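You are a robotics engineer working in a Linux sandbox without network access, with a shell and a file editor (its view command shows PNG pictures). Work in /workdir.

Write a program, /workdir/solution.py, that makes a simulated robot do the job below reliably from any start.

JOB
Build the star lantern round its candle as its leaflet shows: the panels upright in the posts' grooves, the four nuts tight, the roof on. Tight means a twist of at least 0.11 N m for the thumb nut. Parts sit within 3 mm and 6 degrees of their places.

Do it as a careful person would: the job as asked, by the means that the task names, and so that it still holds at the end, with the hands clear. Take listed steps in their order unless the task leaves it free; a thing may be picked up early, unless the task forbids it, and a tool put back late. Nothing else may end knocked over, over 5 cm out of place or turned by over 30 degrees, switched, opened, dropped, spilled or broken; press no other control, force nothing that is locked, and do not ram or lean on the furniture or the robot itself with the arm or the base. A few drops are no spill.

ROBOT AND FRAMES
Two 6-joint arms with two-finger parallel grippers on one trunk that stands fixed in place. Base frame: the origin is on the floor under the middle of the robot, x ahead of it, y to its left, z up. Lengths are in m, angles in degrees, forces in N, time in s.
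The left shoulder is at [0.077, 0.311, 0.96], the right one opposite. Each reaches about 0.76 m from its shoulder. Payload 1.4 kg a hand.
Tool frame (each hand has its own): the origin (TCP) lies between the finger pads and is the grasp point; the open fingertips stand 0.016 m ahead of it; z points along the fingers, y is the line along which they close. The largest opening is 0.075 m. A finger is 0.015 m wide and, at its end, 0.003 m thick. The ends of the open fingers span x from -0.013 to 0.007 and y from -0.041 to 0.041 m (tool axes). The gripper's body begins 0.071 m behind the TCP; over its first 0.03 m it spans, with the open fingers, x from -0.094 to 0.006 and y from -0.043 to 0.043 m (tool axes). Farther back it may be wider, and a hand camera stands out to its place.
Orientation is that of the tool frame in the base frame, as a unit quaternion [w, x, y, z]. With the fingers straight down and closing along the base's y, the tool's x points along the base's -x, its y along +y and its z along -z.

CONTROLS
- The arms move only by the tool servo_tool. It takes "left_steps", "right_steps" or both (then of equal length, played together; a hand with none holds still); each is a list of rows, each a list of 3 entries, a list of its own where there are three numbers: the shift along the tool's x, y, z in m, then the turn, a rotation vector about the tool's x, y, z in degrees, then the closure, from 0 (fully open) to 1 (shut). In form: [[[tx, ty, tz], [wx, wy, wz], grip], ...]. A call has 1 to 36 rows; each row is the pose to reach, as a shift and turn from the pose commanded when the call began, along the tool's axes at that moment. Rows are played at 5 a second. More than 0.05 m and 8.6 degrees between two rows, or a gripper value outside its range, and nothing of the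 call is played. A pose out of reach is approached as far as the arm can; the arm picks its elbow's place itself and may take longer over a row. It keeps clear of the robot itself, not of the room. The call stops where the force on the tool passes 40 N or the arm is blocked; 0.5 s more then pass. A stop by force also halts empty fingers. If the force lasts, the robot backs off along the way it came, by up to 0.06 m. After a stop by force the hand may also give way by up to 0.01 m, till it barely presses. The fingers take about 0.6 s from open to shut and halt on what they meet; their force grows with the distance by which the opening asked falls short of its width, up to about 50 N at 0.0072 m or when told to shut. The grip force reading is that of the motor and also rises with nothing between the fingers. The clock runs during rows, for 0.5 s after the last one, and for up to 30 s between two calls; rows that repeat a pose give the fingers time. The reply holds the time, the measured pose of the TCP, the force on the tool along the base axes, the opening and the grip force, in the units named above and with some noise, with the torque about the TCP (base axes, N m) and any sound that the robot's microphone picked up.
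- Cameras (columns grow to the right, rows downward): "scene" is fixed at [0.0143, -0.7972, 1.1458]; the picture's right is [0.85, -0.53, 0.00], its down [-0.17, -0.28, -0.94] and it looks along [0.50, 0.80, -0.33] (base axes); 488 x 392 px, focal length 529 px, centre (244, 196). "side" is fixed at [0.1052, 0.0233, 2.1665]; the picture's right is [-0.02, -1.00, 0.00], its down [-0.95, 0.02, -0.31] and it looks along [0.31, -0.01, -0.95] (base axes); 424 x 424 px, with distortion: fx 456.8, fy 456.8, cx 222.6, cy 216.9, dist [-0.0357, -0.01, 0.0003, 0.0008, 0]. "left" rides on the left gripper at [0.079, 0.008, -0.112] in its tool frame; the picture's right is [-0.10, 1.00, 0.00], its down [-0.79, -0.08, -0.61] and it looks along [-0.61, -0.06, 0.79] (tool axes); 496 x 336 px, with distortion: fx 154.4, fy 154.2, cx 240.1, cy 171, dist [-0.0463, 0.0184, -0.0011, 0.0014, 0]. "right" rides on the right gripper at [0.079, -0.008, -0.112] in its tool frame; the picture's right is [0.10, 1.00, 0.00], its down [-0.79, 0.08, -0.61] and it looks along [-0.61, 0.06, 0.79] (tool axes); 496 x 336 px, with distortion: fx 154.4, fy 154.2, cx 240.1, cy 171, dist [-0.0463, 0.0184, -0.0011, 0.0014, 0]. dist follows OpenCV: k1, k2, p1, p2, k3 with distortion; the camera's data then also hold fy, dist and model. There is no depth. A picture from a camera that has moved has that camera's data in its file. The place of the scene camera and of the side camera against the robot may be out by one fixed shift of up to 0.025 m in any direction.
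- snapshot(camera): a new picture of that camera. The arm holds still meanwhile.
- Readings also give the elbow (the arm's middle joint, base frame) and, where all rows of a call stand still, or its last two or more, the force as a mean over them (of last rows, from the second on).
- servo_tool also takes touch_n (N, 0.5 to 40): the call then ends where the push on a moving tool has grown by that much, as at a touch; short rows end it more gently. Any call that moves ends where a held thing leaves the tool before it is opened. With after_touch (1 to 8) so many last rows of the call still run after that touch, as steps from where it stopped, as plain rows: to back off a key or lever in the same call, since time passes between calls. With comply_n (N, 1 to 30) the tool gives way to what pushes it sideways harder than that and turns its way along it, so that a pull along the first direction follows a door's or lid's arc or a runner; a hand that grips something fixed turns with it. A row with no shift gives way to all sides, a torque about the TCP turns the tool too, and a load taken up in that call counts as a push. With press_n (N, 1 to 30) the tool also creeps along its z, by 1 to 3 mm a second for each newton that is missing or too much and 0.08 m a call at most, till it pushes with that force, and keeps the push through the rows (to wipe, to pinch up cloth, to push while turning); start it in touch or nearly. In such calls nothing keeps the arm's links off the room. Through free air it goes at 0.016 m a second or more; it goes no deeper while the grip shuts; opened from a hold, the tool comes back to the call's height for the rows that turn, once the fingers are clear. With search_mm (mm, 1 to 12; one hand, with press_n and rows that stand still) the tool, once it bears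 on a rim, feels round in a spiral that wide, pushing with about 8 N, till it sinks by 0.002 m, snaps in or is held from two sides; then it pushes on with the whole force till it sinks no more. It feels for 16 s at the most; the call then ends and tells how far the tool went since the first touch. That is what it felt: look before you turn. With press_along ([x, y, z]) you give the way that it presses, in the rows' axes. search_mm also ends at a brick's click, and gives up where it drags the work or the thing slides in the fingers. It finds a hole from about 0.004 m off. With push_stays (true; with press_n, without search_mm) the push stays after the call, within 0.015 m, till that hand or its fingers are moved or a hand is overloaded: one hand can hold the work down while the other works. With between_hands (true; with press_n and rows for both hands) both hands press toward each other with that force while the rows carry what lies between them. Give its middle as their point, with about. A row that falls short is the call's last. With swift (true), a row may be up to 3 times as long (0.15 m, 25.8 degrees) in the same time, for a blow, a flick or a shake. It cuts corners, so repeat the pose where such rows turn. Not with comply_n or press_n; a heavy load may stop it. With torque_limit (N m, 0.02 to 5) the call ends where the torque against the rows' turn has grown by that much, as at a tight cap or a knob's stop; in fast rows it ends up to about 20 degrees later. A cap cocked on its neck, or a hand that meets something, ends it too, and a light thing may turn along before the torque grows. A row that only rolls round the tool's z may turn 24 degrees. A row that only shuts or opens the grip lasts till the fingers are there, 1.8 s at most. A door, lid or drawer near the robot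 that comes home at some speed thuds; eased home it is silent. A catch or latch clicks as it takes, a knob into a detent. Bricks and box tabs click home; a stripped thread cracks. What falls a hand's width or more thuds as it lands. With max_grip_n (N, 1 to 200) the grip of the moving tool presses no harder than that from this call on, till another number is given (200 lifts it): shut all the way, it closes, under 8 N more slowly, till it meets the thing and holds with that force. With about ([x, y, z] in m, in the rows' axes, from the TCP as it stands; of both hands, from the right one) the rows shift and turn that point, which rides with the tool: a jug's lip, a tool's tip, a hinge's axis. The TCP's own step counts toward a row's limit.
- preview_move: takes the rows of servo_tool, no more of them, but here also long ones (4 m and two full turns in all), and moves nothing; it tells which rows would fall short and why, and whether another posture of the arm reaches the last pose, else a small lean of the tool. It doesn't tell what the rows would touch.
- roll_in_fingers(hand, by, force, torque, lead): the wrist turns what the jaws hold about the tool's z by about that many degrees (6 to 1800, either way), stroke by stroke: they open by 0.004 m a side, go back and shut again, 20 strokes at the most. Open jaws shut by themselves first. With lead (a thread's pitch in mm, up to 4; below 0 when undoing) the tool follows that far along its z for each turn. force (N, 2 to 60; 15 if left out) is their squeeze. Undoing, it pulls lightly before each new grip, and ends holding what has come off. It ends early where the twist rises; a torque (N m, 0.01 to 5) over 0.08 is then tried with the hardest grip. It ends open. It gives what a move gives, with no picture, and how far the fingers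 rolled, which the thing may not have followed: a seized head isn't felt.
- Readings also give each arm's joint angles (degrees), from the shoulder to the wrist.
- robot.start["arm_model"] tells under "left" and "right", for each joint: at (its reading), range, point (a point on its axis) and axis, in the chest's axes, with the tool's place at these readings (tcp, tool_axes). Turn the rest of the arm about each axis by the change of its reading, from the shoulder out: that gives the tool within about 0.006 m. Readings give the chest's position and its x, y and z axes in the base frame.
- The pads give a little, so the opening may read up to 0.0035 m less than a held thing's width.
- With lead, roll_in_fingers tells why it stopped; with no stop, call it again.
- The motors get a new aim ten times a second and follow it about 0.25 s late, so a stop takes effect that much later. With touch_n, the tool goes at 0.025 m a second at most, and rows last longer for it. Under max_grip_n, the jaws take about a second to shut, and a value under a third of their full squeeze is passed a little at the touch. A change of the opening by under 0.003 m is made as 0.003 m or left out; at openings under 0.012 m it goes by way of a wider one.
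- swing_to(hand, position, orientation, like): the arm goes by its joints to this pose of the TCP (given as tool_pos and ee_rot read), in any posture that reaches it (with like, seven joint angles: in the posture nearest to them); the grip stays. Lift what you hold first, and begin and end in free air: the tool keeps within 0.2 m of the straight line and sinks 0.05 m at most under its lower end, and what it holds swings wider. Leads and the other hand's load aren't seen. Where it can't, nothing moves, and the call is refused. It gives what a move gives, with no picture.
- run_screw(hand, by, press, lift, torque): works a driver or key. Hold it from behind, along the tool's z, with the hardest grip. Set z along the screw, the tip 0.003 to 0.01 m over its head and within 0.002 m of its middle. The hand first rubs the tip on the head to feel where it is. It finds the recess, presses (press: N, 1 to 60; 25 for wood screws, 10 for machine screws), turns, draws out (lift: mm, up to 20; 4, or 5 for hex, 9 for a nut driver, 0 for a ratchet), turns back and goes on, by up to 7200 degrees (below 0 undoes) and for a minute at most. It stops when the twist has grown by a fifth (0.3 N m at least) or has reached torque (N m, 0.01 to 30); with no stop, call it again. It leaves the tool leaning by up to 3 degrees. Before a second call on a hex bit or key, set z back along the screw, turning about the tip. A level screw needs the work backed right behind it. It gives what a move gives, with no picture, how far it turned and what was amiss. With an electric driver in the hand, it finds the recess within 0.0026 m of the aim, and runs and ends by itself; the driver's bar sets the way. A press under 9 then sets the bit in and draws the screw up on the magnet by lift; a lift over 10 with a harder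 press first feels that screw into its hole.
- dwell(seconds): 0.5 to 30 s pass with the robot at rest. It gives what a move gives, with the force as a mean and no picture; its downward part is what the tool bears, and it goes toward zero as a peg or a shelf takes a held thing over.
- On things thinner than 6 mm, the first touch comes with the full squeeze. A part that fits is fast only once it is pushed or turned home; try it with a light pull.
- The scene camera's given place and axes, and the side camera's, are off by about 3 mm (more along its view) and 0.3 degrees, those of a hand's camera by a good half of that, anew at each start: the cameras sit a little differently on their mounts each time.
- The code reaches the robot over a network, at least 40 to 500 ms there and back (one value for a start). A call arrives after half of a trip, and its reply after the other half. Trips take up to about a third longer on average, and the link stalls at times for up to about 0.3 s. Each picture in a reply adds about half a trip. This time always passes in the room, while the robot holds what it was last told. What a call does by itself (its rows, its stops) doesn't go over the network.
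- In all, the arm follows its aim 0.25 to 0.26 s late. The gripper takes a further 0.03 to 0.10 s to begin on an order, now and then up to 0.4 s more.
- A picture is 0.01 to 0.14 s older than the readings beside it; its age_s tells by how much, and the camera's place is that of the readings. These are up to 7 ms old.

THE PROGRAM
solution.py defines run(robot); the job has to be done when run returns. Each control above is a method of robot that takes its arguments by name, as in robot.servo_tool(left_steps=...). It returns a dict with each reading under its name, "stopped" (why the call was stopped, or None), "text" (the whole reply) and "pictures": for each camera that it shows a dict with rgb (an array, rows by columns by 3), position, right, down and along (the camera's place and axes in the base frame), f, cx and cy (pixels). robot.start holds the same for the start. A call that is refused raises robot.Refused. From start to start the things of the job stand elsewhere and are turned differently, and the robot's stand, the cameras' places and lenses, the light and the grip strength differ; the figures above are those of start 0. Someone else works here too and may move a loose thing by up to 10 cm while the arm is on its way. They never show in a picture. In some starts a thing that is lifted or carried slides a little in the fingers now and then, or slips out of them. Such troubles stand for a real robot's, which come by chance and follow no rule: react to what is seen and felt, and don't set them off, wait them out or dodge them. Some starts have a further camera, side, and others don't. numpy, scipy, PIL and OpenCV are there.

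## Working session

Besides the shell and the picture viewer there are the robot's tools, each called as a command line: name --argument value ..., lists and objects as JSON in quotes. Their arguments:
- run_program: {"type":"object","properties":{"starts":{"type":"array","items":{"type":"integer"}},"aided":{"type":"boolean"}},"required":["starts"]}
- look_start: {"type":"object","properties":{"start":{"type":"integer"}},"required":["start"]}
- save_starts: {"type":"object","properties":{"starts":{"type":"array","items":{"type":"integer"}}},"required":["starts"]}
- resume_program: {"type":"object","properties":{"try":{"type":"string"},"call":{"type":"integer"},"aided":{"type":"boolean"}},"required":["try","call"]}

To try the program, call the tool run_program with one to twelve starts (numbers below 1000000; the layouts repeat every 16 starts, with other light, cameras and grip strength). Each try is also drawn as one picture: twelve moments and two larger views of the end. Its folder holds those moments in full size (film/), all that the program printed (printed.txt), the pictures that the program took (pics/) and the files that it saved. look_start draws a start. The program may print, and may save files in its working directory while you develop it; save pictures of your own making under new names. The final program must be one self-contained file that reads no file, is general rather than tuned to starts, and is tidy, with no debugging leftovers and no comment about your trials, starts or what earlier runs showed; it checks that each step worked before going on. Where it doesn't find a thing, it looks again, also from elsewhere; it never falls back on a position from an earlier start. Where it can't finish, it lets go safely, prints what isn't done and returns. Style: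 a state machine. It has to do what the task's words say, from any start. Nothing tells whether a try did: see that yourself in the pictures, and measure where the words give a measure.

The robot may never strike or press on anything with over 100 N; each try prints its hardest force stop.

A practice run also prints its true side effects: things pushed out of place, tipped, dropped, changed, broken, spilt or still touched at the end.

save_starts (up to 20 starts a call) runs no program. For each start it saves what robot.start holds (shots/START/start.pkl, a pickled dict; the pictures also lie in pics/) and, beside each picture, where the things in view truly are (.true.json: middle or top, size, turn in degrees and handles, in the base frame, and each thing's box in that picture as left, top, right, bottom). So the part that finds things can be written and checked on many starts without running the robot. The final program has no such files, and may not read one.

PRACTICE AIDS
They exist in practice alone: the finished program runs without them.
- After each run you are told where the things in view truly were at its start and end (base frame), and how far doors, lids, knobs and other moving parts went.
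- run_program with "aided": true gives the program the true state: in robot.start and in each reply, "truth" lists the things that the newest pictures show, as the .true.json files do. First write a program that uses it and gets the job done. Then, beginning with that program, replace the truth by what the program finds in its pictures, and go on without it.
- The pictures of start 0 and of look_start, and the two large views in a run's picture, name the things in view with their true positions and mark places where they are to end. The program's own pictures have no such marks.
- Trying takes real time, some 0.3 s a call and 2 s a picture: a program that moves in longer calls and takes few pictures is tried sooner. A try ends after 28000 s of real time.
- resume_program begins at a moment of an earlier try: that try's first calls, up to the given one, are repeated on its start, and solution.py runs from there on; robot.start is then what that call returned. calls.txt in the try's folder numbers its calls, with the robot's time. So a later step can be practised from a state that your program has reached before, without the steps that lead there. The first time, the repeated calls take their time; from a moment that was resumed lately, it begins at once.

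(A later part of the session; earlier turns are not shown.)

```bash
cd /workdir; cat src/a_*.py src/b_*.py src/c_*.py
```

```text
"""Builds the star lantern: cup, candle, posts, panels, top frame, nuts, roof.

The hand cameras fit edge models of the parts to their pictures. A Kalman filter
turns these fits into the parts' poses and into the error of each arm. Every part
is planned as a grasp that is reachable and free at both its ends, steered to its
seat by sight, and checked there. A state machine orders the steps and repeats
those that fail.
"""
import collections
import contextlib
import functools
import itertools

import cv2
import numpy as np
from scipy.spatial import ConvexHull
from scipy.spatial.transform import Rotation

MM = 1e-3
DEG = np.pi / 180
HANDS = ("left", "right")
UP = np.array([0.0, 0.0, 1.0])


# ---------------------------------------------------------------- poses

def rot_x(a):
    c, s = np.cos(a), np.sin(a)
    return np.array([[1, 0, 0], [0, c, -s], [0, s, c]])


def rot_y(a):
    c, s = np.cos(a), np.sin(a)
    return np.array([[c, 0, s], [0, 1, 0], [-s, 0, c]])


def rot_z(a):
    c, s = np.cos(a), np.sin(a)
    return np.array([[c, -s, 0], [s, c, 0], [0, 0, 1]])


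def rot_exp(w):
    return cv2.Rodrigues(np.asarray(w, float))[0]


def rot_log(R):
    return Rotation.from_matrix(R).as_rotvec()


def pose(p=(0, 0, 0), R=None):
    T = np.eye(4)
    T[:3, 3] = p
    if R is not None:
        T[:3, :3] = R
    return T


def inv(T):
    return pose(-T[:3, :3].T @ T[:3, 3], T[:3, :3].T)


def apply(T, points):
    return np.asarray(points) @ T[:3, :3].T + T[:3, 3]


def shifted(T, d):
    return pose(T[:3, 3] + d, T[:3, :3])


def nudged(T, d):
    """T shifted by d[:3] and turned about its own origin by d[3:], in its parent's axes."""
    return pose(T[:3, 3] + d[:3], rot_exp(d[3:]) @ T[:3, :3])


def offset(A, B):
    """The nudge that takes pose A to pose B."""
    return np.r_[B[:3, 3] - A[:3, 3], rot_log(B[:3, :3] @ A[:3, :3].T)]


def unit(v):
    v = np.asarray(v, float)
    return v / np.maximum(np.linalg.norm(v, axis=-1, keepdims=True), 1e-12)


def norm(v):
    return float(np.linalg.norm(v))


def skew(v):
    return np.array([[0, -v[2], v[1]], [v[2], 0, -v[0]], [-v[1], v[0], 0]])


def wrap(a, period=2 * np.pi):
    return (a + period / 2) % period - period / 2


def yaw_of(T):
    return float(np.arctan2(T[1, 0] - T[0, 1], T[0, 0] + T[1, 1]))


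def tilt_of(T):
    return float(np.arccos(np.clip(T[2, 2], -1, 1)))



# ---------------------------------------------------------------- shapes

TEAL, BROWN, BRASS, WOOD, BLUE, WAX, RED, TABLE, GREY = range(9)


def rect(a, b, x=0.0, y=0.0):
    return [(x - a, y - b), (x + a, y - b), (x + a, y + b), (x - a, y + b)]


def circle(r, x=0.0, y=0.0, n=16):
    return [(x + r * np.cos(t), y + r * np.sin(t)) for t in np.arange(n) * 2 * np.pi / n]


def corners(low, high):
    return np.array(list(itertools.product(*zip(low, high))), float)


class Shape:
    """Edges for the cameras, and convex solids for sight lines and clearances. Built in mm."""

    def __init__(self):
        self.edges, self.hulls = [], []

    def edge(self, a, b, one_face, other_face, tone, smooth=False):
        self.edges.append(np.r_[a, b, unit(one_face), unit(other_face), tone, smooth])

    def solid(self, points, tone=GREY):
        self.hulls.append((np.array(points, float) * MM, tone))

    def prism(self, outline, low, high, tone, solid=True):
        faces = self.rim(outline, high, tone, 1)
        for i, (a, b) in enumerate(zip(outline, outline[1:] + outline[:1])):
            self.edge([*a, low], [*b, low], -UP, faces[i], tone)
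            self.edge([*a, low], [*a, high], faces[i - 1], faces[i], tone)
        if solid:
            self.solid([(*a, z) for a in outline for z in (low, high)], tone)

    def rim(self, outline, z, tone, outward=-1, face=UP):
        """Where walls meet a level face: the walls of a hole, or with outward=1 of a block."""
        faces = []
        for a, b in zip(outline, outline[1:] + outline[:1]):
            faces.append(outward * unit([b[1] - a[1], a[0] - b[0], 0]))
            self.edge([*a, z], [*b, z], face, faces[-1], tone)
        return faces

    def lathe(self, profile, tone, at=(0, 0), n=20, solid=True):
        """A turned solid, or with n=4 a square one; profile lists radius, height, is-sharp."""
        turn = (np.arange(n + 1) + 0.5) * 2 * np.pi / n
        scale = np.sqrt(2) if n == 4 else 2 / (1 + np.cos(np.pi / n))
        rings = [np.c_[at[0] + r * scale * np.cos(turn), at[1] + r * scale * np.sin(turn),
                       np.full(n + 1, z)] for r, z, _ in profile]
        middle, below = turn[:-1] + np.pi / n, None
        for j, ((r0, z0, sharp), (r1, z1, _)) in enumerate(zip(profile, profile[1:])):
            faces = np.c_[(z1 - z0) * np.cos(middle), (z1 - z0) * np.sin(middle), np.full(n, r0 - r1)]
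            for i in range(n):
                if z1 != z0:
                    self.edge(rings[j][i], rings[j + 1][i], faces[i - 1], faces[i], tone, n != 4)
                if j:
                    self.edge(rings[j][i], rings[j][i + 1], below[i], faces[i], tone, not sharp)
            below = faces
        if solid:
            self.solid(np.vstack([ring[:-1:1 if n == 4 else 2] for ring in rings]), tone)

    def close(self, spacing=4.0):
        """Derives the face planes, the points along the solids' edges and those on their faces."""
        table = np.array(self.edges).reshape(-1, 14)
        self.a, self.b = table[:, :3] * MM, table[:, 3:6] * MM
        self.one_face, self.other_face = table[:, 6:9], table[:, 9:12]
        self.tone, self.smooth = table[:, 12].astype(int), table[:, 13] > 0
        planes, wire, skin = [], [], []
        rng = np.random.default_rng(0)
        hulls = [ConvexHull(points) for points, _ in self.hulls]
        patch = sum(hull.area for hull in hulls) / 300
        for hull, (points, tone) in zip(hulls, self.hulls):
            planes.append(np.unique(hull.equations.round(6), axis=0))
            for i, (triangle, beside) in enumerate(zip(hull.simplices, hull.neighbors)):
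                a, b, c = points[triangle]
                for (p, q), j in zip(((b, c), (a, c), (a, b)), beside):
                    if j > i and hull.equations[i, :3] @ hull.equations[j, :3] < 0.9999:
                        wire.append(np.linspace(p, q, int(norm(q - p) / (spacing * MM)) + 2))
                count = int(norm(np.cross(b - a, c - a)) / 2 / patch + rng.random())
                for mix in rng.dirichlet((1, 1, 1), count):
                    skin.append(np.r_[mix @ points[triangle], hull.equations[i, :3], tone])
        self.planes = np.vstack(planes)
        self.firsts = np.cumsum([0] + [len(p) for p in planes[:-1]])
        wire = np.vstack(wire)
        self.wire = wire[np.unique((wire / (spacing * MM / 2)).round(), axis=0, return_index=True)[1]]
        self.tips = np.vstack([hull.points[hull.vertices] for hull in hulls])
        self.skin, self.patch = np.array(skin), patch
        self.low, self.high = self.tips.min(0), self.tips.max(0)
        self.centre = (self.low + self.high) / 2
        self.radius = np.linalg.norm(self.tips - self.centre, axis=1).max()
        return self

    def distance(self, points):
        """For each point a lower bound of its distance to the solids; negative inside."""
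        heights = points @ self.planes[:, :3].T + self.planes[:, 3]
        return np.maximum.reduceat(heights, self.firsts, axis=1).min(1)

    def blocks(self, eye, points, grow):
        """Which of the sight lines from eye to the points pass through a solid grown by grow."""
        at_eye = self.planes[:, :3] @ eye + self.planes[:, 3] - grow
        rise = (points - eye) @ self.planes[:, :3].T
        rise[np.abs(rise) < 1e-12] = 1e-12
        t = -at_eye / rise
        enter = np.maximum.reduceat(np.where(rise < 0, t, 0), self.firsts, axis=1)
        leave = np.minimum.reduceat(np.where(rise > 0, t, 1), self.firsts, axis=1)
        return (np.maximum(enter, 0) < np.minimum(leave, 1)).any(1)


def gap_between(one, A, other, B, enough):
    """The clearance between two posed shapes; any value from enough on stands for more."""
    if norm(apply(A, one.centre) - apply(B, other.centre)) - one.radius - other.radius > enough:
        return enough
    least, T = enough, inv(A) @ B
    for shape, points in ((one, apply(T, other.wire)), (other, apply(inv(T), one.wire))):
        near = points[((points > shape.low - enough) & (points < shape.high + enough)).all(1)]
        if len(near):
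            least = min(least, shape.distance(near).min())
    return least


# The kit, in mm. Each part's origin is the middle of its foot.
TABLE_Z, MAT_Z = 0.740, 0.749
MAT_HALF = (180, 380)
ROD, ROD_TOP, PLATE = 42, 116, 18
SOCKET_FLOOR, RECESS_FLOOR, CUP_FLOOR = 14, 14, 2
POST_HEIGHT, FRAME_HEIGHT = 85, 8
RACK_SLOTS = tuple((-20 + 42 * k, 300) for k in range(4))
FRAME_STAND = (70, -290)


def mat_shape():
    s = Shape()
    s.prism(rect(*MAT_HALF), -9, 0, TEAL)
    return s.close(40)


def stands_shape():
    """The panels' rack and the frame's rails, which are fixed to the mat."""
    s = Shape()
    s.solid(corners((-43, 253, 0), (128, 347, 17)), TEAL)
    for y in (-320, -260):
        s.solid(corners((0, y - 4, 0), (140, y + 4, 9)), TEAL)
    return s.close(8)


def room_shape():
    """The leaflet behind the mat and the wall at its left, in the mat's frame."""
    s = Shape()
    s.solid([(x, y, z) for y in (-330, 330) for x, z in ((185, -9), (340, 265), (450, -9))])
    s.solid(corners((-700, 630, -9), (450, 700, 700)))
    return s.close(60)


def base_shape():
    s = Shape()
    s.prism(rect(60, 60), 0, PLATE - 0.6, BROWN)
    s.rim(circle(21, n=24), PLATE - 0.4, BROWN)
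    for x, y in rect(ROD, ROD):
        s.rim(rect(10.65, 10.65, x, y), PLATE - 0.4, BROWN)
        s.lathe([(2, PLATE + 2, 0), (2, ROD_TOP - 1.5, 0), (1, ROD_TOP, 0), (0, ROD_TOP, 0)],
                BRASS, (x, y), 12)
    return s.close(3)


def post_shape():
    """The grooves face +x and +y."""
    s, top = Shape(), POST_HEIGHT
    s.prism(rect(9.9, 9.9), 0, top, WOOD)
    for z, face in ((top, UP), (0, -UP)):
        s.rim(circle(2.75, n=12), z, WOOD, face=face)
    for R in (np.eye(3), rot_z(np.pi / 2)):
        for y in (-2.5, 2.5):
            s.edge(R @ [9.9, y, 0], R @ [9.9, y, top], R[:, 0], R[:, 0], WOOD)
            for z, face in ((top, UP), (0, -UP)):
                s.edge(R @ [9.9, y, z], R @ [5.3, y, z], face, face, WOOD)
        for z, face in ((top, UP), (0, -UP)):
            s.edge(R @ [5.3, -2.5, z], R @ [5.3, 2.5, z], face, face, WOOD)
    return s.close()


def panel_shape():
    s = Shape()
    s.prism(rect(36, 2), 0, 80, BLUE)
    star = [((9.7 if i % 2 else 25) * np.sin(i * np.pi / 5), 40.5 + (9.7 if i % 2 else 25) * np.cos(i * np.pi / 5))
            for i in range(11)]
    for y in (-2, 2):
        for (x0, z0), (x1, z1) in zip(star, star[1:]):
            s.edge([x0, y, z0], [x1, y, z1], [0, y, 0], [0, y, 0], BLUE)
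    return s.close()


def frame_shape():
    s, top = Shape(), FRAME_HEIGHT
    s.prism(rect(60, 60), 0, top, BROWN, solid=False)
    for z, face in ((top, UP), (0, -UP)):
        s.rim(rect(24.3, 24.3), z, BROWN, face=face)
        for x, y in rect(ROD, ROD):
            s.rim(circle(3.1, x, y, 12), z, BROWN, face=face)
    for k in range(4):
        s.solid(corners((24.3, -60, 0), (60, 24.3, top)) @ rot_z(k * np.pi / 2).round(), BROWN)
    return s.close(5)


def nut_shape():
    s = Shape()
    s.lathe([(0, 0, 1), (8.3, 0, 1), (8.3, 10.6, 0), (7.05, 13.6, 0), (4.15, 15.5, 0), (0, 16, 0)], BRASS)
    s.rim(circle(2.3, n=10), 0, BRASS, face=-UP)
    return s.close()


def cup_shape():
    s = Shape()
    s.lathe([(0, 0, 1), (19.8, 0, 1), (19.8, 16, 1), (18, 16, 1), (18, CUP_FLOOR, 1), (0, CUP_FLOOR, 0)],
            BRASS, n=24, solid=False)
    s.solid([(x, y, z) for x, y in circle(19.8, n=12) for z in (0, CUP_FLOOR)], BRASS)
    for k in range(12):
        s.solid([rot_z(turn * np.pi / 6) @ [r, 0, z] for turn in (k, k + 1) for r in (18.4, 19.9) for z in (0, 16)], BRASS)
    return s.close()


def candle_shape():
    s = Shape()
    s.lathe([(0, 0, 0), (15.9, 0, 0), (17, 1.1, 0), (17, 38.9, 0), (15.9, 40, 0), (0, 40, 0)], WAX, n=24)
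    s.solid([(x, y, z) for x, y in circle(2.5, n=6) for z in (40, 50)], WAX)
    return s.close()


def roof_shape():
    s = Shape()
    s.lathe([(0, 7, 1), (31, 7, 1), (31, 9.6, 1), (7, 29, 1), (0, 29, 0)], RED, n=4)
    s.lathe([(0, 32.5, 0), (8, 32.5, 1), (8, 41.5, 1), (5, 44, 1), (0, 44, 0)], BRASS, n=16)
    s.solid(corners((-23, -23, 0), (23, 23, 7)), RED)
    return s.close()


# A finger's sections along the tool's z: z, least x, inner and outer face beyond the opening.
FINGER = ((16, -5, 0, 2), (6, -13, 0, 3), (-10, -25, 0.5, 5.5), (-28, -42, 1.5, 12.5),
          (-41, -57, 2, 18), (-50, -85, 3, 22), (-54, -94, 3, 24), (-71, -94, 3.5, 24))


@functools.lru_cache(maxsize=None)
def gripper_shape(opening):
    """A gripper with its camera, at an opening in whole mm, in the tool's frame."""
    s = Shape()
    for side in (-1, 1):
        for first, last in ((0, 2), (2, 4), (4, 7)):
            s.solid([(x, side * (opening / 2 + y), z) for z, least, inner, outer in FINGER[first:last + 1]
                     for x in (least, 6.5) for y in (inner, outer)])
    s.solid(corners((-94, -opening / 2 - 4, -72), (6, opening / 2 + 4, -62)))
    s.solid(corners((-94, -43, -93), (4, 43, -72)))
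    s.solid([(x, y, z) for x, y in circle(31, -44, 0, 8) + [(-96, -16), (-96, 16)] for z in (-190, -93)])
    return s.close(5)


def camera_shape():
    s = Shape()
    s.solid(corners((-15, -15, -128), (75, 15, -116)))
    s.solid([(87 + x, y, z - 122) for x, z in circle(16, n=4) for y in (-22, 22)])
    return s.close(6)


def block_shape(low, high, spacing=15):
    s = Shape()
    s.solid(corners(low, high))
    return s.close(spacing)


SHAPES = {"mat": mat_shape(), "base": base_shape(), "cup": cup_shape(), "candle": candle_shape(),
          "post": post_shape(), "panel": panel_shape(), "frame": frame_shape(), "nut": nut_shape(),
          "roof": roof_shape()}
STANDS, ROOM, CAMERA = stands_shape(), room_shape(), camera_shape()
TABLE_TOP = block_shape((-215, -700, -100), (450, 700, -9), 200)
PLATFORM = block_shape((-100, -445, 795), (163, 445, 860))
WRIST = block_shape((-65, -40, -35), (40, 40, 105))
FOREARM = block_shape((-95, -38, -30), (-20, 38, 250))


# ---------------------------------------------------------------- arms

UPPER_ARM, FOREARM_SPAN, WRIST_SPAN = 0.264, np.array([-0.06, 0.0, 0.245]), 0.074
TCP = np.array([0.044, 0.0, 0.1664])
LIMITS = np.array([[-140, 140], [-80, 115], [24, 168], [-85.5, 85.5], [-84, 84], [-115, 115]]) * DEG
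JOINT_AXES = (2, 1, 1, 1, 0, 2)

# An arm's errors: joint offsets, sag per N m, the shoulder's place, two link lengths,
# the camera's mount, and the play that the last motion has left in the joints.
OFFSETS, SAG, SHOULDER, LINKS, MOUNT, PLAY = (
    slice(0, 6), slice(6, 10), slice(10, 16), slice(16, 18), slice(18, 24), slice(24, 30))
PLAY_SPREAD = np.array([0.16, 0.06, 0.06, 0.09, 0.1, 0.1]) * DEG
USUAL_SAG = np.array([0.05, -0.03, 0.5, 0.9]) * DEG
ERROR_SPREAD = np.r_[[2 * DEG] * 6, np.array([0.04, 0.08, 0.2, 0.2]) * DEG, [6 * MM] * 3, [0.7 * DEG] * 3,
                     [1.2 * MM] * 2, [2 * MM] * 3, [0.25 * DEG] * 3, PLAY_SPREAD]


def link_frames(shoulder, q, stretch=(0.0, 0.0)):
    """The frames of the six joints and of the tool. The joints: swing, shoulder, elbow, pitch, side, roll."""
    spans = ((0, 0, 0), (0.02, 0, 0), (0, 0, UPPER_ARM + stretch[0]), FOREARM_SPAN + stretch[1] * UP,
             (0, 0, WRIST_SPAN), (0, 0, 0))
    frames, T = [], shoulder
    for span, axis, angle in zip(spans, JOINT_AXES, q):
        T = T @ pose(span, (rot_x, rot_y, rot_z)[axis](angle))
        frames.append(T)
    return frames + [T @ pose(TCP)]


def joint_angles(shoulder, T, stretch=(0.0, 0.0)):
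    """The joint angles for one tool pose or a stack of them; NaN out of reach."""
    T = inv(shoulder) @ T
    R = T[..., :3, :3]
    wrist = T[..., :3, 3] - R @ TCP
    swing = np.arctan2(wrist[..., 1], wrist[..., 0])
    c, s = np.cos(swing)[..., None], np.sin(swing)[..., None]
    ahead, across = c * R[..., 0, :] + s * R[..., 1, :], c * R[..., 1, :] - s * R[..., 0, :]
    pitch = np.arctan2(ahead[..., 2], R[..., 2, 2]) % (2 * np.pi)
    u = np.hypot(wrist[..., 0], wrist[..., 1]) - 0.02 - WRIST_SPAN * np.sin(pitch)
    v = wrist[..., 2] - WRIST_SPAN * np.cos(pitch)
    span = FOREARM_SPAN + stretch[1] * UP
    upper, fore, crook = UPPER_ARM + stretch[0], norm(span), np.arctan2(-span[0], span[2])
    bend = (u * u + v * v - upper ** 2 - fore ** 2) / (2 * upper * fore)
    bend = np.arccos(np.where(np.abs(bend) <= 1, bend, np.nan))
    lean = np.arctan2(u, v) - np.arctan2(fore * np.sin(bend), upper + fore * np.cos(bend))
    return np.stack([swing, lean, bend + crook, pitch - lean - bend - crook,
                     -np.arcsin(np.clip(across[..., 2], -1, 1)), np.arctan2(across[..., 0], across[..., 1])], -1)


def gravity_torques(q):
    """What the arm's weight puts on the shoulder, elbow, pitch and side joints, in N m."""
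    a1, a2, a3, side = q[..., 1], q[..., 1] + q[..., 2], q[..., 1:4].sum(-1), q[..., 4]
    pitch = (0.98 + 0.53 * np.cos(side)) * np.sin(a3)
    elbow = pitch + 17.7 * (0.245 * np.sin(a2) - 0.06 * np.cos(a2))
    return np.stack([elbow + 7.4 * np.sin(a1), elbow, pitch, 0.53 * np.cos(a3) * np.sin(side)], -1)


def twists(T):
    """The matrix that turns a nudge of pose T into a twist about the world's origin."""
    J = np.eye(6)
    J[:3, 3:] = skew(T[:3, 3])
    return J


def spun(R):
    return np.kron(np.eye(2), R)


def read_pose(reply, hand):
    w, x, y, z = reply[hand + "_ee_rot"]
    return pose(reply[hand + "_tool_pos"], Rotation.from_quat([x, y, z, w]).as_matrix())


def camera_pose(picture):
    U, _, V = np.linalg.svd(np.c_[picture["right"], picture["down"], picture["along"]])
    return pose(picture["position"], U @ V)


class Arm:
    """What is known of one arm: its readings, and the errors between them and its true pose."""

    def __init__(self, name, start, first):
        self.name, self.side = name, 1 if name == "left" else -1
        self.shoulder = pose((0.06, 0.3 * self.side, 0.96))
        self.states = slice(first, first + len(ERROR_SPREAD))
        self.errors = np.zeros(len(ERROR_SPREAD))
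        self.errors[SAG] = USUAL_SAG
        self.aim = read_pose(start, name)
        self.mount = inv(self.aim) @ camera_pose(start["pictures"][name])
        self.closure, self.width, self.droop, self.adrift = 0.0, 0.0, np.zeros(6), False
        self.read(start)

    def read(self, reply):
        self.q = joint_angles(self.shoulder, read_pose(reply, self.name))
        self.opening, self.joints = reply[self.name + "_finger_gap"], reply[self.name + "_joint angles"]

    @property
    def holds(self):
        """Whether the fingers still stand on what they took."""
        return self.width > 0 and self.opening > max(0.4 * self.width, self.width - 5 * MM)

    def bends(self, q):
        more = np.zeros(np.shape(q))
        more[..., 1:5] = gravity_torques(q) * self.errors[SAG]
        return self.errors[OFFSETS] + more

    def frames(self, q=None):
        """The true frames at the readings q, or as the arm stands."""
        q, play = (self.q, self.errors[PLAY]) if q is None else (q, 0)
        return link_frames(nudged(self.shoulder, self.errors[SHOULDER]), q + self.bends(q) + play,
                           self.errors[LINKS])

    def tool(self, q=None):
        return self.frames(q)[-1]

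    def eye(self):
        """The camera's true pose in the tool's frame."""
        return nudged(self.mount, self.errors[MOUNT])

    def solve(self, T):
        """The readings at which the tool truly stands at T; NaN where it cannot."""
        q = joint_angles(nudged(self.shoulder, self.errors[SHOULDER]), T, self.errors[LINKS])
        q = q - self.bends(q)
        return np.where(((q > LIMITS[:, 0]) & (q < LIMITS[:, 1])).all(-1, keepdims=True), q, np.nan)

    def slopes(self, camera=False):
        """The twist of the tool, or of its camera, for a change of each error."""
        frames = self.frames()
        J = np.zeros((6, len(ERROR_SPREAD)))
        for i, (T, axis) in enumerate(zip(frames, JOINT_AXES)):
            J[:, i] = np.r_[np.cross(T[:3, 3], T[:3, axis]), T[:3, axis]]
        J[:, SAG] = J[:, 1:5] * gravity_torques(self.q)
        J[:, SHOULDER] = twists(frames[0])
        J[:3, LINKS] = np.c_[frames[1][:3, 2], frames[2][:3, 2]]
        J[:, PLAY] = J[:, OFFSETS]
        if camera:
            J[:, MOUNT] = twists(frames[-1] @ self.eye()) @ spun(frames[-1][:3, :3])
        return J

    def bodies(self, q=None, opening=None):
        """The posed shapes of the hand, its camera, the wrist and the forearm."""
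        frames = self.frames(q)
        hand = gripper_shape(round((self.opening if opening is None else opening) / MM))
        return [(hand, frames[6]), (CAMERA, frames[6]), (WRIST, frames[3]), (FOREARM, frames[2])]


def tool_pose(place, heading, tilt, roll=0.0):
    """Fingers down, leaning by tilt towards heading, then rolled about their own axis."""
    return pose(place, rot_z(heading) @ rot_y(np.pi - tilt) @ rot_z(roll))
```

```bash
cd /workdir; cat src/d_*.py src/e_*.py
```

```text
# ---------------------------------------------------------------- pictures

# Colours are log(red / green), log(blue / green) and log(green), less those of the mat.
# Per tone: the first two, their change with the third, their spreads and correlation,
# then the third and its spread.
TONES = np.array([
    [0.000, 0.000, -0.025, 0.017, 0.035, 0.030, -0.3, -0.05, 0.30],
    [0.550, -0.326, 0.039, -0.065, 0.060, 0.075, -0.7, -0.68, 0.30],
    [0.358, -0.650, -0.091, 0.450, 0.110, 0.210, -0.7, -0.35, 0.42],
    [0.336, -0.264, -0.045, 0.073, 0.035, 0.040, -0.6, 0.00, 0.32],
    [-0.181, 0.600, -0.059, 0.037, 0.080, 0.130, -0.5, -0.93, 0.32],
    [0.250, -0.165, 0.001, 0.070, 0.028, 0.030, -0.6, 0.31, 0.30],
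    [0.880, 0.020, -0.177, 0.049, 0.150, 0.050, -0.2, -0.75, 0.35],
    [0.338, -0.226, -0.048, 0.060, 0.022, 0.028, -0.4, 0.29, 0.26],
    [0.186, 0.059, -0.044, 0.033, 0.045, 0.045, -0.2, -0.90, 0.55]], np.float32)


def balanced_colours(rgb):
    logs = np.log(cv2.GaussianBlur(rgb.astype(np.float32), (0, 0), 0.6) + 6)
    colours = np.dstack([logs[..., 0] - logs[..., 1], logs[..., 2] - logs[..., 1], logs[..., 1]])
    some, mat = colours[::3, ::3].reshape(-1, 3), np.array([-0.175, -0.08, 4.75], np.float32)
    for window in ((0.11, 0.12, 0.7), (0.05, 0.05, 0.5), (0.03, 0.03, 0.4)):
        near = some[(np.abs(some - mat) < window).all(1)]
        if len(near) > 30:
            mat = np.median(near, axis=0)
    return colours - mat


def tone_chances(rgb):
    """For each tone a map of the chance that a pixel shows it, from 0 to 255."""
    red, blue, light = np.moveaxis(balanced_colours(rgb), 2, 0).copy()
    odds = []
    for u, v, du, dv, su, sv, r, level, sl in TONES:
        a, b = (red - u - du * light) / su, (blue - v - dv * light) / sv
        off = (a * a - 2 * r * a * b + b * b) / (1 - r * r) + ((light - level) / sl) ** 2
        odds.append((1 + off / 12) ** -7.5 / (su * sv * sl * np.sqrt(1 - r * r)))
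    chances = np.array(odds) / (sum(odds) + 1)
    chances[WOOD] += 0.6 * chances[TABLE] + 0.4 * chances[WAX]
    return np.round(np.minimum(chances, 1) * 255).astype(np.uint8)


class View:
    """One picture, with its camera's pose T and the posed shapes of the robot that may hide things."""

    def __init__(self, picture, arm=None, stance=()):
        self.arm, self.stance = arm, stance
        self.rgb = np.ascontiguousarray(picture["rgb"])
        self.size = np.array(self.rgb.shape[1::-1])
        self.focal = np.array([picture["f"], picture.get("fy", picture["f"])])
        self.centre = np.array([picture["cx"], picture["cy"]]) - 0.5
        self.dist = np.array(picture.get("dist", np.zeros(5)), float)
        self.image, self.chances = self.rgb.astype(np.float32), tone_chances(self.rgb)
        self.T = self.reading = camera_pose(picture)
        self.screens = []

    @property
    def eye(self):
        return self.T[:3, 3]

    def chance(self, tone, uv):
        return pixels(self.chances[tone], uv) / np.float32(255)

    def project(self, points):
        """The points' pixels, and which of them lie within the picture."""
        P = (points - self.eye) @ self.T[:3, :3]
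        z = np.maximum(P[..., 2], 1e-3)
        x, y = np.clip(P[..., 0] / z, -3, 3), np.clip(P[..., 1] / z, -3, 3)
        k1, k2, p1, p2, k3 = self.dist
        r2 = x * x + y * y
        near = np.minimum(r2, 4)
        radial = 1 + near * (k1 + near * (k2 + near * k3))
        uv = np.stack([x * radial + 2 * p1 * x * y + p2 * (r2 + 2 * x * x),
                       y * radial + p1 * (r2 + 2 * y * y) + 2 * p2 * x * y], -1) * self.focal + self.centre
        return uv, (P[..., 2] > 0.02) & (r2 < 3.5) & ((uv > 2) & (uv < self.size - 3)).all(-1)

    def open_part(self, screens, level, step=2):
        """A map of where the camera sees down to the given level past all screens."""
        u, v = np.meshgrid(*(np.arange(0, n, step) + (step - 1) / 2 for n in self.size))
        K = np.array([[self.focal[0], 0, self.centre[0]], [0, self.focal[1], self.centre[1]], [0, 0, 1]])
        rays = cv2.undistortPoints(np.c_[u.ravel(), v.ravel()][:, None], K, self.dist)[:, 0]
        rays = np.c_[rays, np.ones(len(rays))] @ self.T[:3, :3].T
        points = self.eye + rays * ((self.eye[2] - level) / np.maximum(-rays[:, 2:], 0.2))
        free = in_sight(self.eye, points, screens).reshape(u.shape).astype(np.float32)
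        return cv2.resize(free, None, fx=step, fy=step)[:self.size[1], :self.size[0]]


def pixels(image, uv):
    uv = uv.astype(np.float32)
    flat = uv.reshape(len(uv), -1, 2)
    values = cv2.remap(image, flat[..., 0], flat[..., 1], cv2.INTER_LINEAR, borderMode=cv2.BORDER_REPLICATE)
    return values.reshape(uv.shape[:-1] + image.shape[2:])


def in_sight(eye, points, screens):
    """Which points are not hidden from eye. A screen is a shape, its pose and a margin."""
    free = np.ones(len(points), bool)
    rays = points - eye
    lengths = np.linalg.norm(rays, axis=1)
    for shape, T, grow in screens:
        centre, radius = apply(T, shape.centre) - eye, shape.radius + 2 * abs(grow)
        along = rays @ centre / lengths
        near = free & (centre @ centre - along ** 2 < radius ** 2) & (along > -radius) & (along - radius < lengths)
        if near.any():
            back = inv(T)
            free[near] = ~shape.blocks(apply(back, eye), apply(back, points[near]), grow)
    return free


class Outline:
    """Points on the visible edges of a posed shape, and where the picture shows these edges."""

    def __init__(self, view, shape, T, screens, reach):
        eye = apply(inv(T), view.eye)
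        rays = eye - (shape.a + shape.b) / 2
        one, other = (rays * shape.one_face).sum(1) > 0, (rays * shape.other_face).sum(1) > 0
        rim = one != other
        shown = np.nonzero(np.where(shape.smooth | (reach > 4), rim, one | other))[0]
        run, rays = shape.b[shown] - shape.a[shown], rays[shown]
        length = np.linalg.norm(np.cross(run, rays), axis=1) / (rays * rays).sum(1) * view.focal[0]
        count = np.clip(np.round(length / 2.5 + 0.3), 0, 60).astype(int)
        edge = np.repeat(shown, count)
        part = (np.arange(len(edge)) - np.repeat(np.cumsum(count) - count, count) + 0.5) / np.repeat(count, count)
        points = apply(T, shape.a[edge] + part[:, None] * (shape.b[edge] - shape.a[edge]))
        uv, good = view.project(points)
        good[good] = in_sight(view.eye, points[good], screens + [(shape, T, -0.4 * MM)])
        edge, self.points, self.uv = edge[good], points[good], uv[good]
        self.rim, self.tone = rim[edge], shape.tone[edge]
        if len(edge) < 4:
            self.points, self.rim, self.shift, self.strength = self.points[:0], self.rim[:0], np.zeros(0), np.zeros(0)
            return
        moves = (view.project(self.points[:, None] + 1e-5 * np.eye(3))[0] - self.uv[:, None]) / 1e-5
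        self.along = unit(np.einsum("nk,nkd->nd", (shape.b[edge] - shape.a[edge]) @ T[:3, :3].T, moves))
        self.across = self.along[:, ::-1] * [-1, 1]
        slope = np.einsum("nkd,nd->nk", moves, self.across)
        outward = (shape.one_face[edge] + shape.other_face[edge]) @ T[:3, :3].T
        flip = np.where((slope * outward).sum(1) < 0, -1, 1)[:, None]
        self.across, slope = self.across * flip, slope * flip
        self.slopes = np.c_[slope, np.cross(self.points, slope)]
        self.shift, self.strength = (self.by_tone if reach > 4 else self.by_contrast)(view, reach)

    def __len__(self):
        return len(self.points)

    def profiles(self, view, steps):
        uv = self.uv[:, None] + steps[:, None] * self.across[:, None]
        chance = np.zeros(uv.shape[:2])
        for tone in np.unique(self.tone):
            chance[self.tone == tone] = view.chance(tone, uv[self.tone == tone])
        return uv, chance

    def by_tone(self, view, reach):
        """Where the shape's tone ends, seen from inside."""
        width = int(np.clip(reach / 2, 3, 8))
        steps = np.arange(-int(reach) - width, int(reach) + width) + 0.5
        total = np.pad(np.cumsum(self.profiles(view, steps)[1], axis=1), ((0, 0), (1, 0)))
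        drop = (2 * total[:, width:-width] - total[:, :-2 * width] - total[:, 2 * width:]) / width
        places = np.arange(-int(reach), int(reach) + 1)
        best = (drop * np.exp(-0.5 * (places / reach) ** 2)).argmax(1)
        return places[best].astype(float), np.clip(drop[np.arange(len(best)), best] * 1.5, 0, 1) ** 2

    def by_contrast(self, view, reach):
        """The likeliest step of colour across each edge, to a fraction of a pixel."""
        steps = np.arange(-np.ceil(reach) - 2, np.ceil(reach) + 2.1, 0.5)
        uv, chance = self.profiles(view, steps)
        colour = sum(pixels(view.image, uv + k * self.along[:, None]) for k in (-1, 0, 1)) / 3
        step = colour[:, 5:-1] - colour[:, 1:-5]
        step -= 0.6 * self.rim[:, None, None] * step.mean(2, keepdims=True)
        step = np.linalg.norm(step, axis=2)
        gate = np.where(self.rim[:, None], 0.15 + 0.85 * chance[:, :-8] * (1 - 0.6 * chance[:, 8:]), 0.5)
        before, here, after, places = step[:, :-2], step[:, 1:-1], step[:, 2:], steps[4:-4]
        strength = ((here >= after) & (here > before)) * gate * here ** 2 / (here ** 2 + 12 ** 2)
        best = (strength * np.sqrt(here) * np.exp(-0.5 * (places / reach) ** 2)).argmax(1)
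        at = np.arange(len(best)), best
        bend = np.minimum(before[at] - 2 * here[at] + after[at], -1e-6)
        return places[best] + np.clip(0.25 * (before[at] - after[at]) / bend, -0.5, 0.5), strength[at]

    def evidence(self, twist, tolerance):
        """Information matrix and vector about the shape's twist against the camera.

        Points that miss by more than tolerance pixels after the given twist count little,
        and the points of one outline are not independent: more of them add less and less,
        and the light may widen or shift it as a whole.
        """
        miss = self.shift - self.slopes @ twist
        weight = self.strength / (1 + (miss / tolerance) ** 2) ** 2
        weight = weight / (1 + weight.sum() / 50) / (0.6 * tolerance) ** 2
        columns = np.c_[self.slopes, self.shift, 0.35 * self.rim, 0.1 * self.across]
        A = columns.T @ (columns * weight[:, None])
        A = A[:6, :7] - A[:6, 7:] @ np.linalg.solve(A[7:, 7:] + np.eye(3), A[7:, :7])
        return A[:, :6], A[:, 6]

    def support(self):
        """For each point how well the picture bears it out, from 0 to 1."""
        return self.strength * np.exp(-0.5 * (self.shift / 0.6) ** 2)


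def refine(views, shape, T, screens, deviations, reaches, axes=np.eye(3)):
    """Draws a shape's pose to the edges in the views. The deviations of its middle are along the axes."""
    for reach in reaches:
        middle = pose(apply(T, shape.centre), axes)
        J = twists(middle) @ spun(axes) * deviations
        outlines = [o for o in (Outline(view, shape, T, view.screens + screens, reach) for view in views) if len(o)]
        step = np.zeros(6)
        for ease in (2.5, 1.0) if outlines else ():
            A, b = map(sum, zip(*(o.evidence(J @ step, ease * (0.4 + 0.2 * reach)) for o in outlines)))
            step = np.linalg.solve(J.T @ A @ J + np.eye(6), J.T @ b)
        T = middle @ nudged(np.eye(4), step * deviations) @ inv(middle) @ T
    return T


def merit(views, shape, T, screens):
    """How well views bear a pose out: a sum to compare poses by, and the shares of its rim and its tone."""
    total = rim = borne = area = matched = 0.0
    for view in views:
        outline = Outline(view, shape, T, view.screens + screens, 1.5)
        support = outline.support()
        seen, share = tone_match(view, shape, T, view.screens + screens)
        total += (support - np.where(outline.rim, 0.3, 0.15)).sum() + seen * (share - 0.5) / 12
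        rim, borne = rim + outline.rim.sum(), borne + support[outline.rim].sum()
        area, matched = area + seen, matched + seen * share
    return total, borne / (rim + 10), matched / (area + 30)


def tone_match(view, shape, T, screens):
    """The visible area of a posed shape in pixels, and the share of it that has the shape's tones."""
    points, normals = apply(T, shape.skin[:, :3]), shape.skin[:, 3:6] @ T[:3, :3].T
    rays = view.eye - points
    area = (rays * normals).sum(1) / np.linalg.norm(rays, axis=1) ** 3 * shape.patch * view.focal[0] ** 2
    uv, good = view.project(points)
    good &= area > 0
    good[good] = in_sight(view.eye, points[good], screens + [(shape, T, -0.4 * MM)])
    total, matched = area[good].sum(), 0.0
    for tone in np.unique(shape.skin[good, 6]):
        of_tone = good & (shape.skin[:, 6] == tone)
        matched += area[of_tone] @ view.chance(int(tone), uv[of_tone])
    return total, matched / max(total, 1e-9)


# ---------------------------------------------------------------- the filter

def spread(shift, turn, height=None, lean=None):
    """Standard deviations of a nudge from mm and degrees; height and lean default to shift and turn."""
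    height, lean = shift if height is None else height, turn if lean is None else lean
    return np.r_[np.array([shift, shift, height]) * MM, np.array([lean, lean, turn]) * DEG]


MAT_DOUBT = spread(15, 2, 5, 0.001)


class Thing:
    """A part, or the mat. Its pose is kept in the frame of what carries it: the mat, a hand or the base."""

    def __init__(self, kind, first):
        self.kind, self.shape = kind, SHAPES[kind]
        self.states = slice(first, first + 6)
        self.local = self.carrier = self.seat = self.last_seen = None
        self.done, self.searches, self.plans, self.shunned = False, 0, 0, []

    @property
    def known(self):
        return self.local is not None and (not isinstance(self.carrier, Thing) or self.carrier.known)

    @property
    def held(self):
        return isinstance(self.carrier, Arm)

    def rides(self, owner):
        """Whether it is owner, or moves with it."""
        return owner in (self, self.carrier) or (isinstance(self.carrier, Thing) and self.carrier.rides(owner))

    @property
    def middle(self):
        return apply(self.T, self.shape.centre)

    def parent(self):
        if self.carrier is None:
            return np.eye(4)
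        return self.carrier.tool() if self.held else self.carrier.T

    @property
    def T(self):
        return self.parent() @ self.local


class World:
    """A Kalman filter over both arms' errors and the poses of all things."""

    KIT = ["mat", "base", "cup", "candle", "frame", "roof"] + ["post", "panel", "nut"] * 4

    def __init__(self, start):
        n = len(ERROR_SPREAD)
        self.arms = [Arm(name, start, i * n) for i, name in enumerate(HANDS)]
        self.things = [Thing(kind, 2 * n + 6 * i) for i, kind in enumerate(self.KIT)]
        self.mat, self.base = self.things[:2]
        self.veils = []
        self.P = np.diag(np.r_[ERROR_SPREAD, ERROR_SPREAD, np.zeros(6 * len(self.KIT))] ** 2)

    def parts(self, kind=None):
        return [thing for thing in self.things[1:] if thing.known and kind in (None, thing.kind)]

    def other(self, arm):
        return self.arms[arm is self.arms[0]]

    def forget(self, states, deviations):
        self.P[states, :] = self.P[:, states] = 0
        self.P[states, states] = np.diag(np.square(deviations))

    def put(self, thing, T, deviations):
        thing.carrier = None if thing is self.mat else self.mat
        thing.local = inv(thing.parent()) @ T
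        self.forget(thing.states, deviations)

    def lose(self, thing):
        """From now on the thing's place is unknown."""
        if thing.known:
            thing.last_seen, thing.searches = inv(self.mat.T) @ thing.T, 0
        thing.local = thing.carrier = thing.seat = None
        thing.done = False
        self.forget(thing.states, np.zeros(6))

    def loosen(self, thing, deviations, about=None):
        """Adds doubt about a thing's pose; its turns are about a point in its carrier's frame."""
        M = twists(pose(np.zeros(3) if about is None else about - thing.local[:3, 3])) * deviations
        self.P[thing.states, thing.states] += M @ M.T

    def moved(self, arm, kept=np.zeros(6)):
        """A motion keeps these shares of the play in the joints, and adds a new, unknown one."""
        states = slice(arm.states.start + PLAY.start, arm.states.stop)
        arm.errors[PLAY] *= kept
        self.P[states, :] *= kept[:, None]
        self.P[:, states] *= kept
        self.P[states, states] += np.diag((1 - kept ** 2) * PLAY_SPREAD ** 2)

    def slopes(self, owner, camera=False):
        """The twist of a thing, a tool or its camera for a change of each state."""
        J = np.zeros((6, len(self.P)))
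        if isinstance(owner, Arm):
            J[:, owner.states] = owner.slopes(camera)
        elif owner is not None:
            J += self.slopes(owner.carrier)
            J[:, owner.states] = twists(owner.T) @ spun(owner.parent()[:3, :3])
        return J

    def hand_over(self, thing, carrier):
        """From now on the thing moves with carrier."""
        T, J = thing.T, self.slopes(thing)
        thing.carrier = carrier
        thing.local = inv(thing.parent()) @ T
        F = np.eye(len(self.P))
        F[thing.states] = np.linalg.solve(twists(T) @ spun(thing.parent()[:3, :3]), J - self.slopes(carrier))
        self.P = F @ self.P @ F.T

    def shift_states(self, d):
        for arm in self.arms:
            arm.errors = arm.errors + d[arm.states]
        for thing in self.things:
            if thing.local is not None:
                thing.local = nudged(thing.local, d[thing.states])

    def screens(self, but=None):
        """The shapes on the table that may hide a thing."""
        screens = [(thing.shape, thing.T, 0.2 * MM) for thing in self.parts() if thing is not but]
        return screens + [(STANDS, self.mat.T, 0.0), (self.mat.shape, self.mat.T, -2 * MM), (PLATFORM, np.eye(4), 0.01)]

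    def ground(self, points):
        """The height of what lies under points in the mat's frame: table, mat, rack, rails, base or frame."""
        x, y = points[..., 0] / MM, points[..., 1] / MM
        on_mat = (np.abs(x) < MAT_HALF[0]) & (np.abs(y) < MAT_HALF[1])
        on_rack = (np.abs(x - 42) < 85) & (np.abs(y - 300) < 47)
        on_rails = (np.abs(x - 70) < 70) & (np.abs(np.abs(y + 290) - 30) < 4)
        heights = np.select([on_rack, on_rails, on_mat], [17 * MM, 9 * MM, 0], TABLE_Z - MAT_Z)
        for kind, top in (("base", PLATE), ("frame", FRAME_HEIGHT)):
            for T in [inv(self.mat.T) @ thing.T for thing in self.parts(kind) if not thing.held]:
                heights[(np.abs(apply(inv(T), points)[..., :2]) < 60 * MM).all(-1)] = T[2, 3] + top * MM
        return heights

    def dropped(self, kind, R, middle):
        """The pose, in the mat's frame, of a part turned by R and let down with its middle over a point."""
        shape = SHAPES[kind]
        T = pose(np.r_[middle[:2], 0] - R @ shape.centre, R)
        points = apply(T, shape.wire)
        heights = self.ground(points)
        if kind == "panel" and R[2, 2] > 0.9:
            heights = np.minimum(heights, 4 * MM)
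        return shifted(T, UP * (heights - points[:, 2]).max())

    def stance(self):
        return [(arm.q, arm.opening) for arm in self.arms]

    def stand(self, stance):
        for arm, (q, opening) in zip(self.arms, stance):
            arm.q, arm.opening = q, opening

    def view(self, picture, arm):
        """A hand camera's picture, with how both arms stand in it."""
        view = View(picture, arm, self.stance())
        self.place_view(view)
        return view

    def fit_mounts(self, views):
        """The cameras' places as read on their tools; a mean, since the tools' readings are rounded."""
        for k, arm in enumerate(self.arms):
            mounts = [inv(link_frames(arm.shoulder, view.stance[k][0])[-1]) @ view.reading
                      for view in views if view.arm is arm]
            arm.mount = nudged(arm.mount, np.mean([offset(arm.mount, mount) for mount in mounts], axis=0))

    def calibrate(self, batches, reach):
        """Goes through batches of earlier views, with all the first doubt about the arms and the mat."""
        now = self.stance()
        self.forget(self.mat.states, MAT_DOUBT)
        for arm in self.arms:
            self.forget(arm.states, ERROR_SPREAD)
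        for views in batches:
            self.observe(views, reach)
            for arm in self.arms:
                self.moved(arm)
        self.stand(now)

    def place_view(self, view):
        self.stand(view.stance)
        arm = view.arm
        arm.q = joint_angles(arm.shoulder, view.reading @ inv(arm.mount))
        view.T = arm.tool() @ arm.eye()
        view.screens = [(arm.bodies()[0][0], arm.tool(), 1.5 * MM)]
        view.screens += [(shape, T, 3 * MM) for shape, T in self.other(arm).bodies()]

    def blur(self, view, thing, J):
        """How far off the thing's corners may appear, in pixels."""
        points = apply(thing.T, corners(thing.shape.low, thing.shape.high))
        C = J @ self.P @ J.T
        moves = [np.c_[np.eye(3), -skew(point)] for point in points]
        return view.focal[0] * np.mean([np.sqrt(np.trace(M @ C @ M.T) / 2) / max(norm(point - view.eye), 0.05)
                                        for M, point in zip(moves, points)])

    def observe(self, views, widest=40):
        """Updates the filter by the things' edges in hand cameras' pictures, from coarse to fine."""
        total, slopes, reaches = np.zeros(len(self.P)), {}, {}
        for view in views:
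            self.place_view(view)
            eye = self.slopes(view.arm, camera=True)
            for thing in [self.mat] + self.parts():
                slopes[view, thing] = self.slopes(thing) - eye
                reaches[view, thing] = np.clip(2.5 * self.blur(view, thing, slopes[view, thing]), 3, widest)
        while reaches:
            found = [(Outline(view, thing.shape, thing.T, view.screens + self.screens(thing), reach),
                      slopes[view, thing], reach) for (view, thing), reach in reaches.items()]
            step = np.zeros(len(total))
            for ease in (2.5, 1.5, 1.0):
                information, pull = np.zeros(self.P.shape), np.zeros(len(total))
                for outline, J, reach in found:
                    if len(outline):
                        A, b = outline.evidence(J @ step, ease * (0.25 + 0.2 * reach))
                        information, pull = information + J.T @ A @ J, pull + J.T @ b
                P = np.linalg.solve(np.eye(len(total)) + self.P @ information, self.P)
                step = P @ (pull + information @ total) - total
            total += step
            self.shift_states(step)
            for view in views:
                self.place_view(view)
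            if max(reaches.values()) <= 1.5:
                self.P = (P + P.T) / 2
                break
            reaches = {key: max(reach * 0.65, 1.5) for key, reach in reaches.items()}

    def follow(self, thing, views, deviations):
        """Goes after a thing that may have shifted on its carrier. Returns the shares of its rim and its tone."""
        screens = self.screens(thing)
        T = refine(views, thing.shape, thing.T, screens, deviations, (14, 9, 6, 3.5, 2, 1.5), thing.parent()[:3, :3])
        here, there = (merit(views, thing.shape, each, screens) for each in (thing.T, T))
        if there[0] < here[0] + 0.15 * abs(here[0]) + 4:
            return here[1:]
        middle = apply(thing.local, thing.shape.centre)
        thing.local = inv(thing.parent()) @ T
        self.loosen(thing, deviations / 2, middle)
        self.observe(views, 3)
        return there[1:]
```

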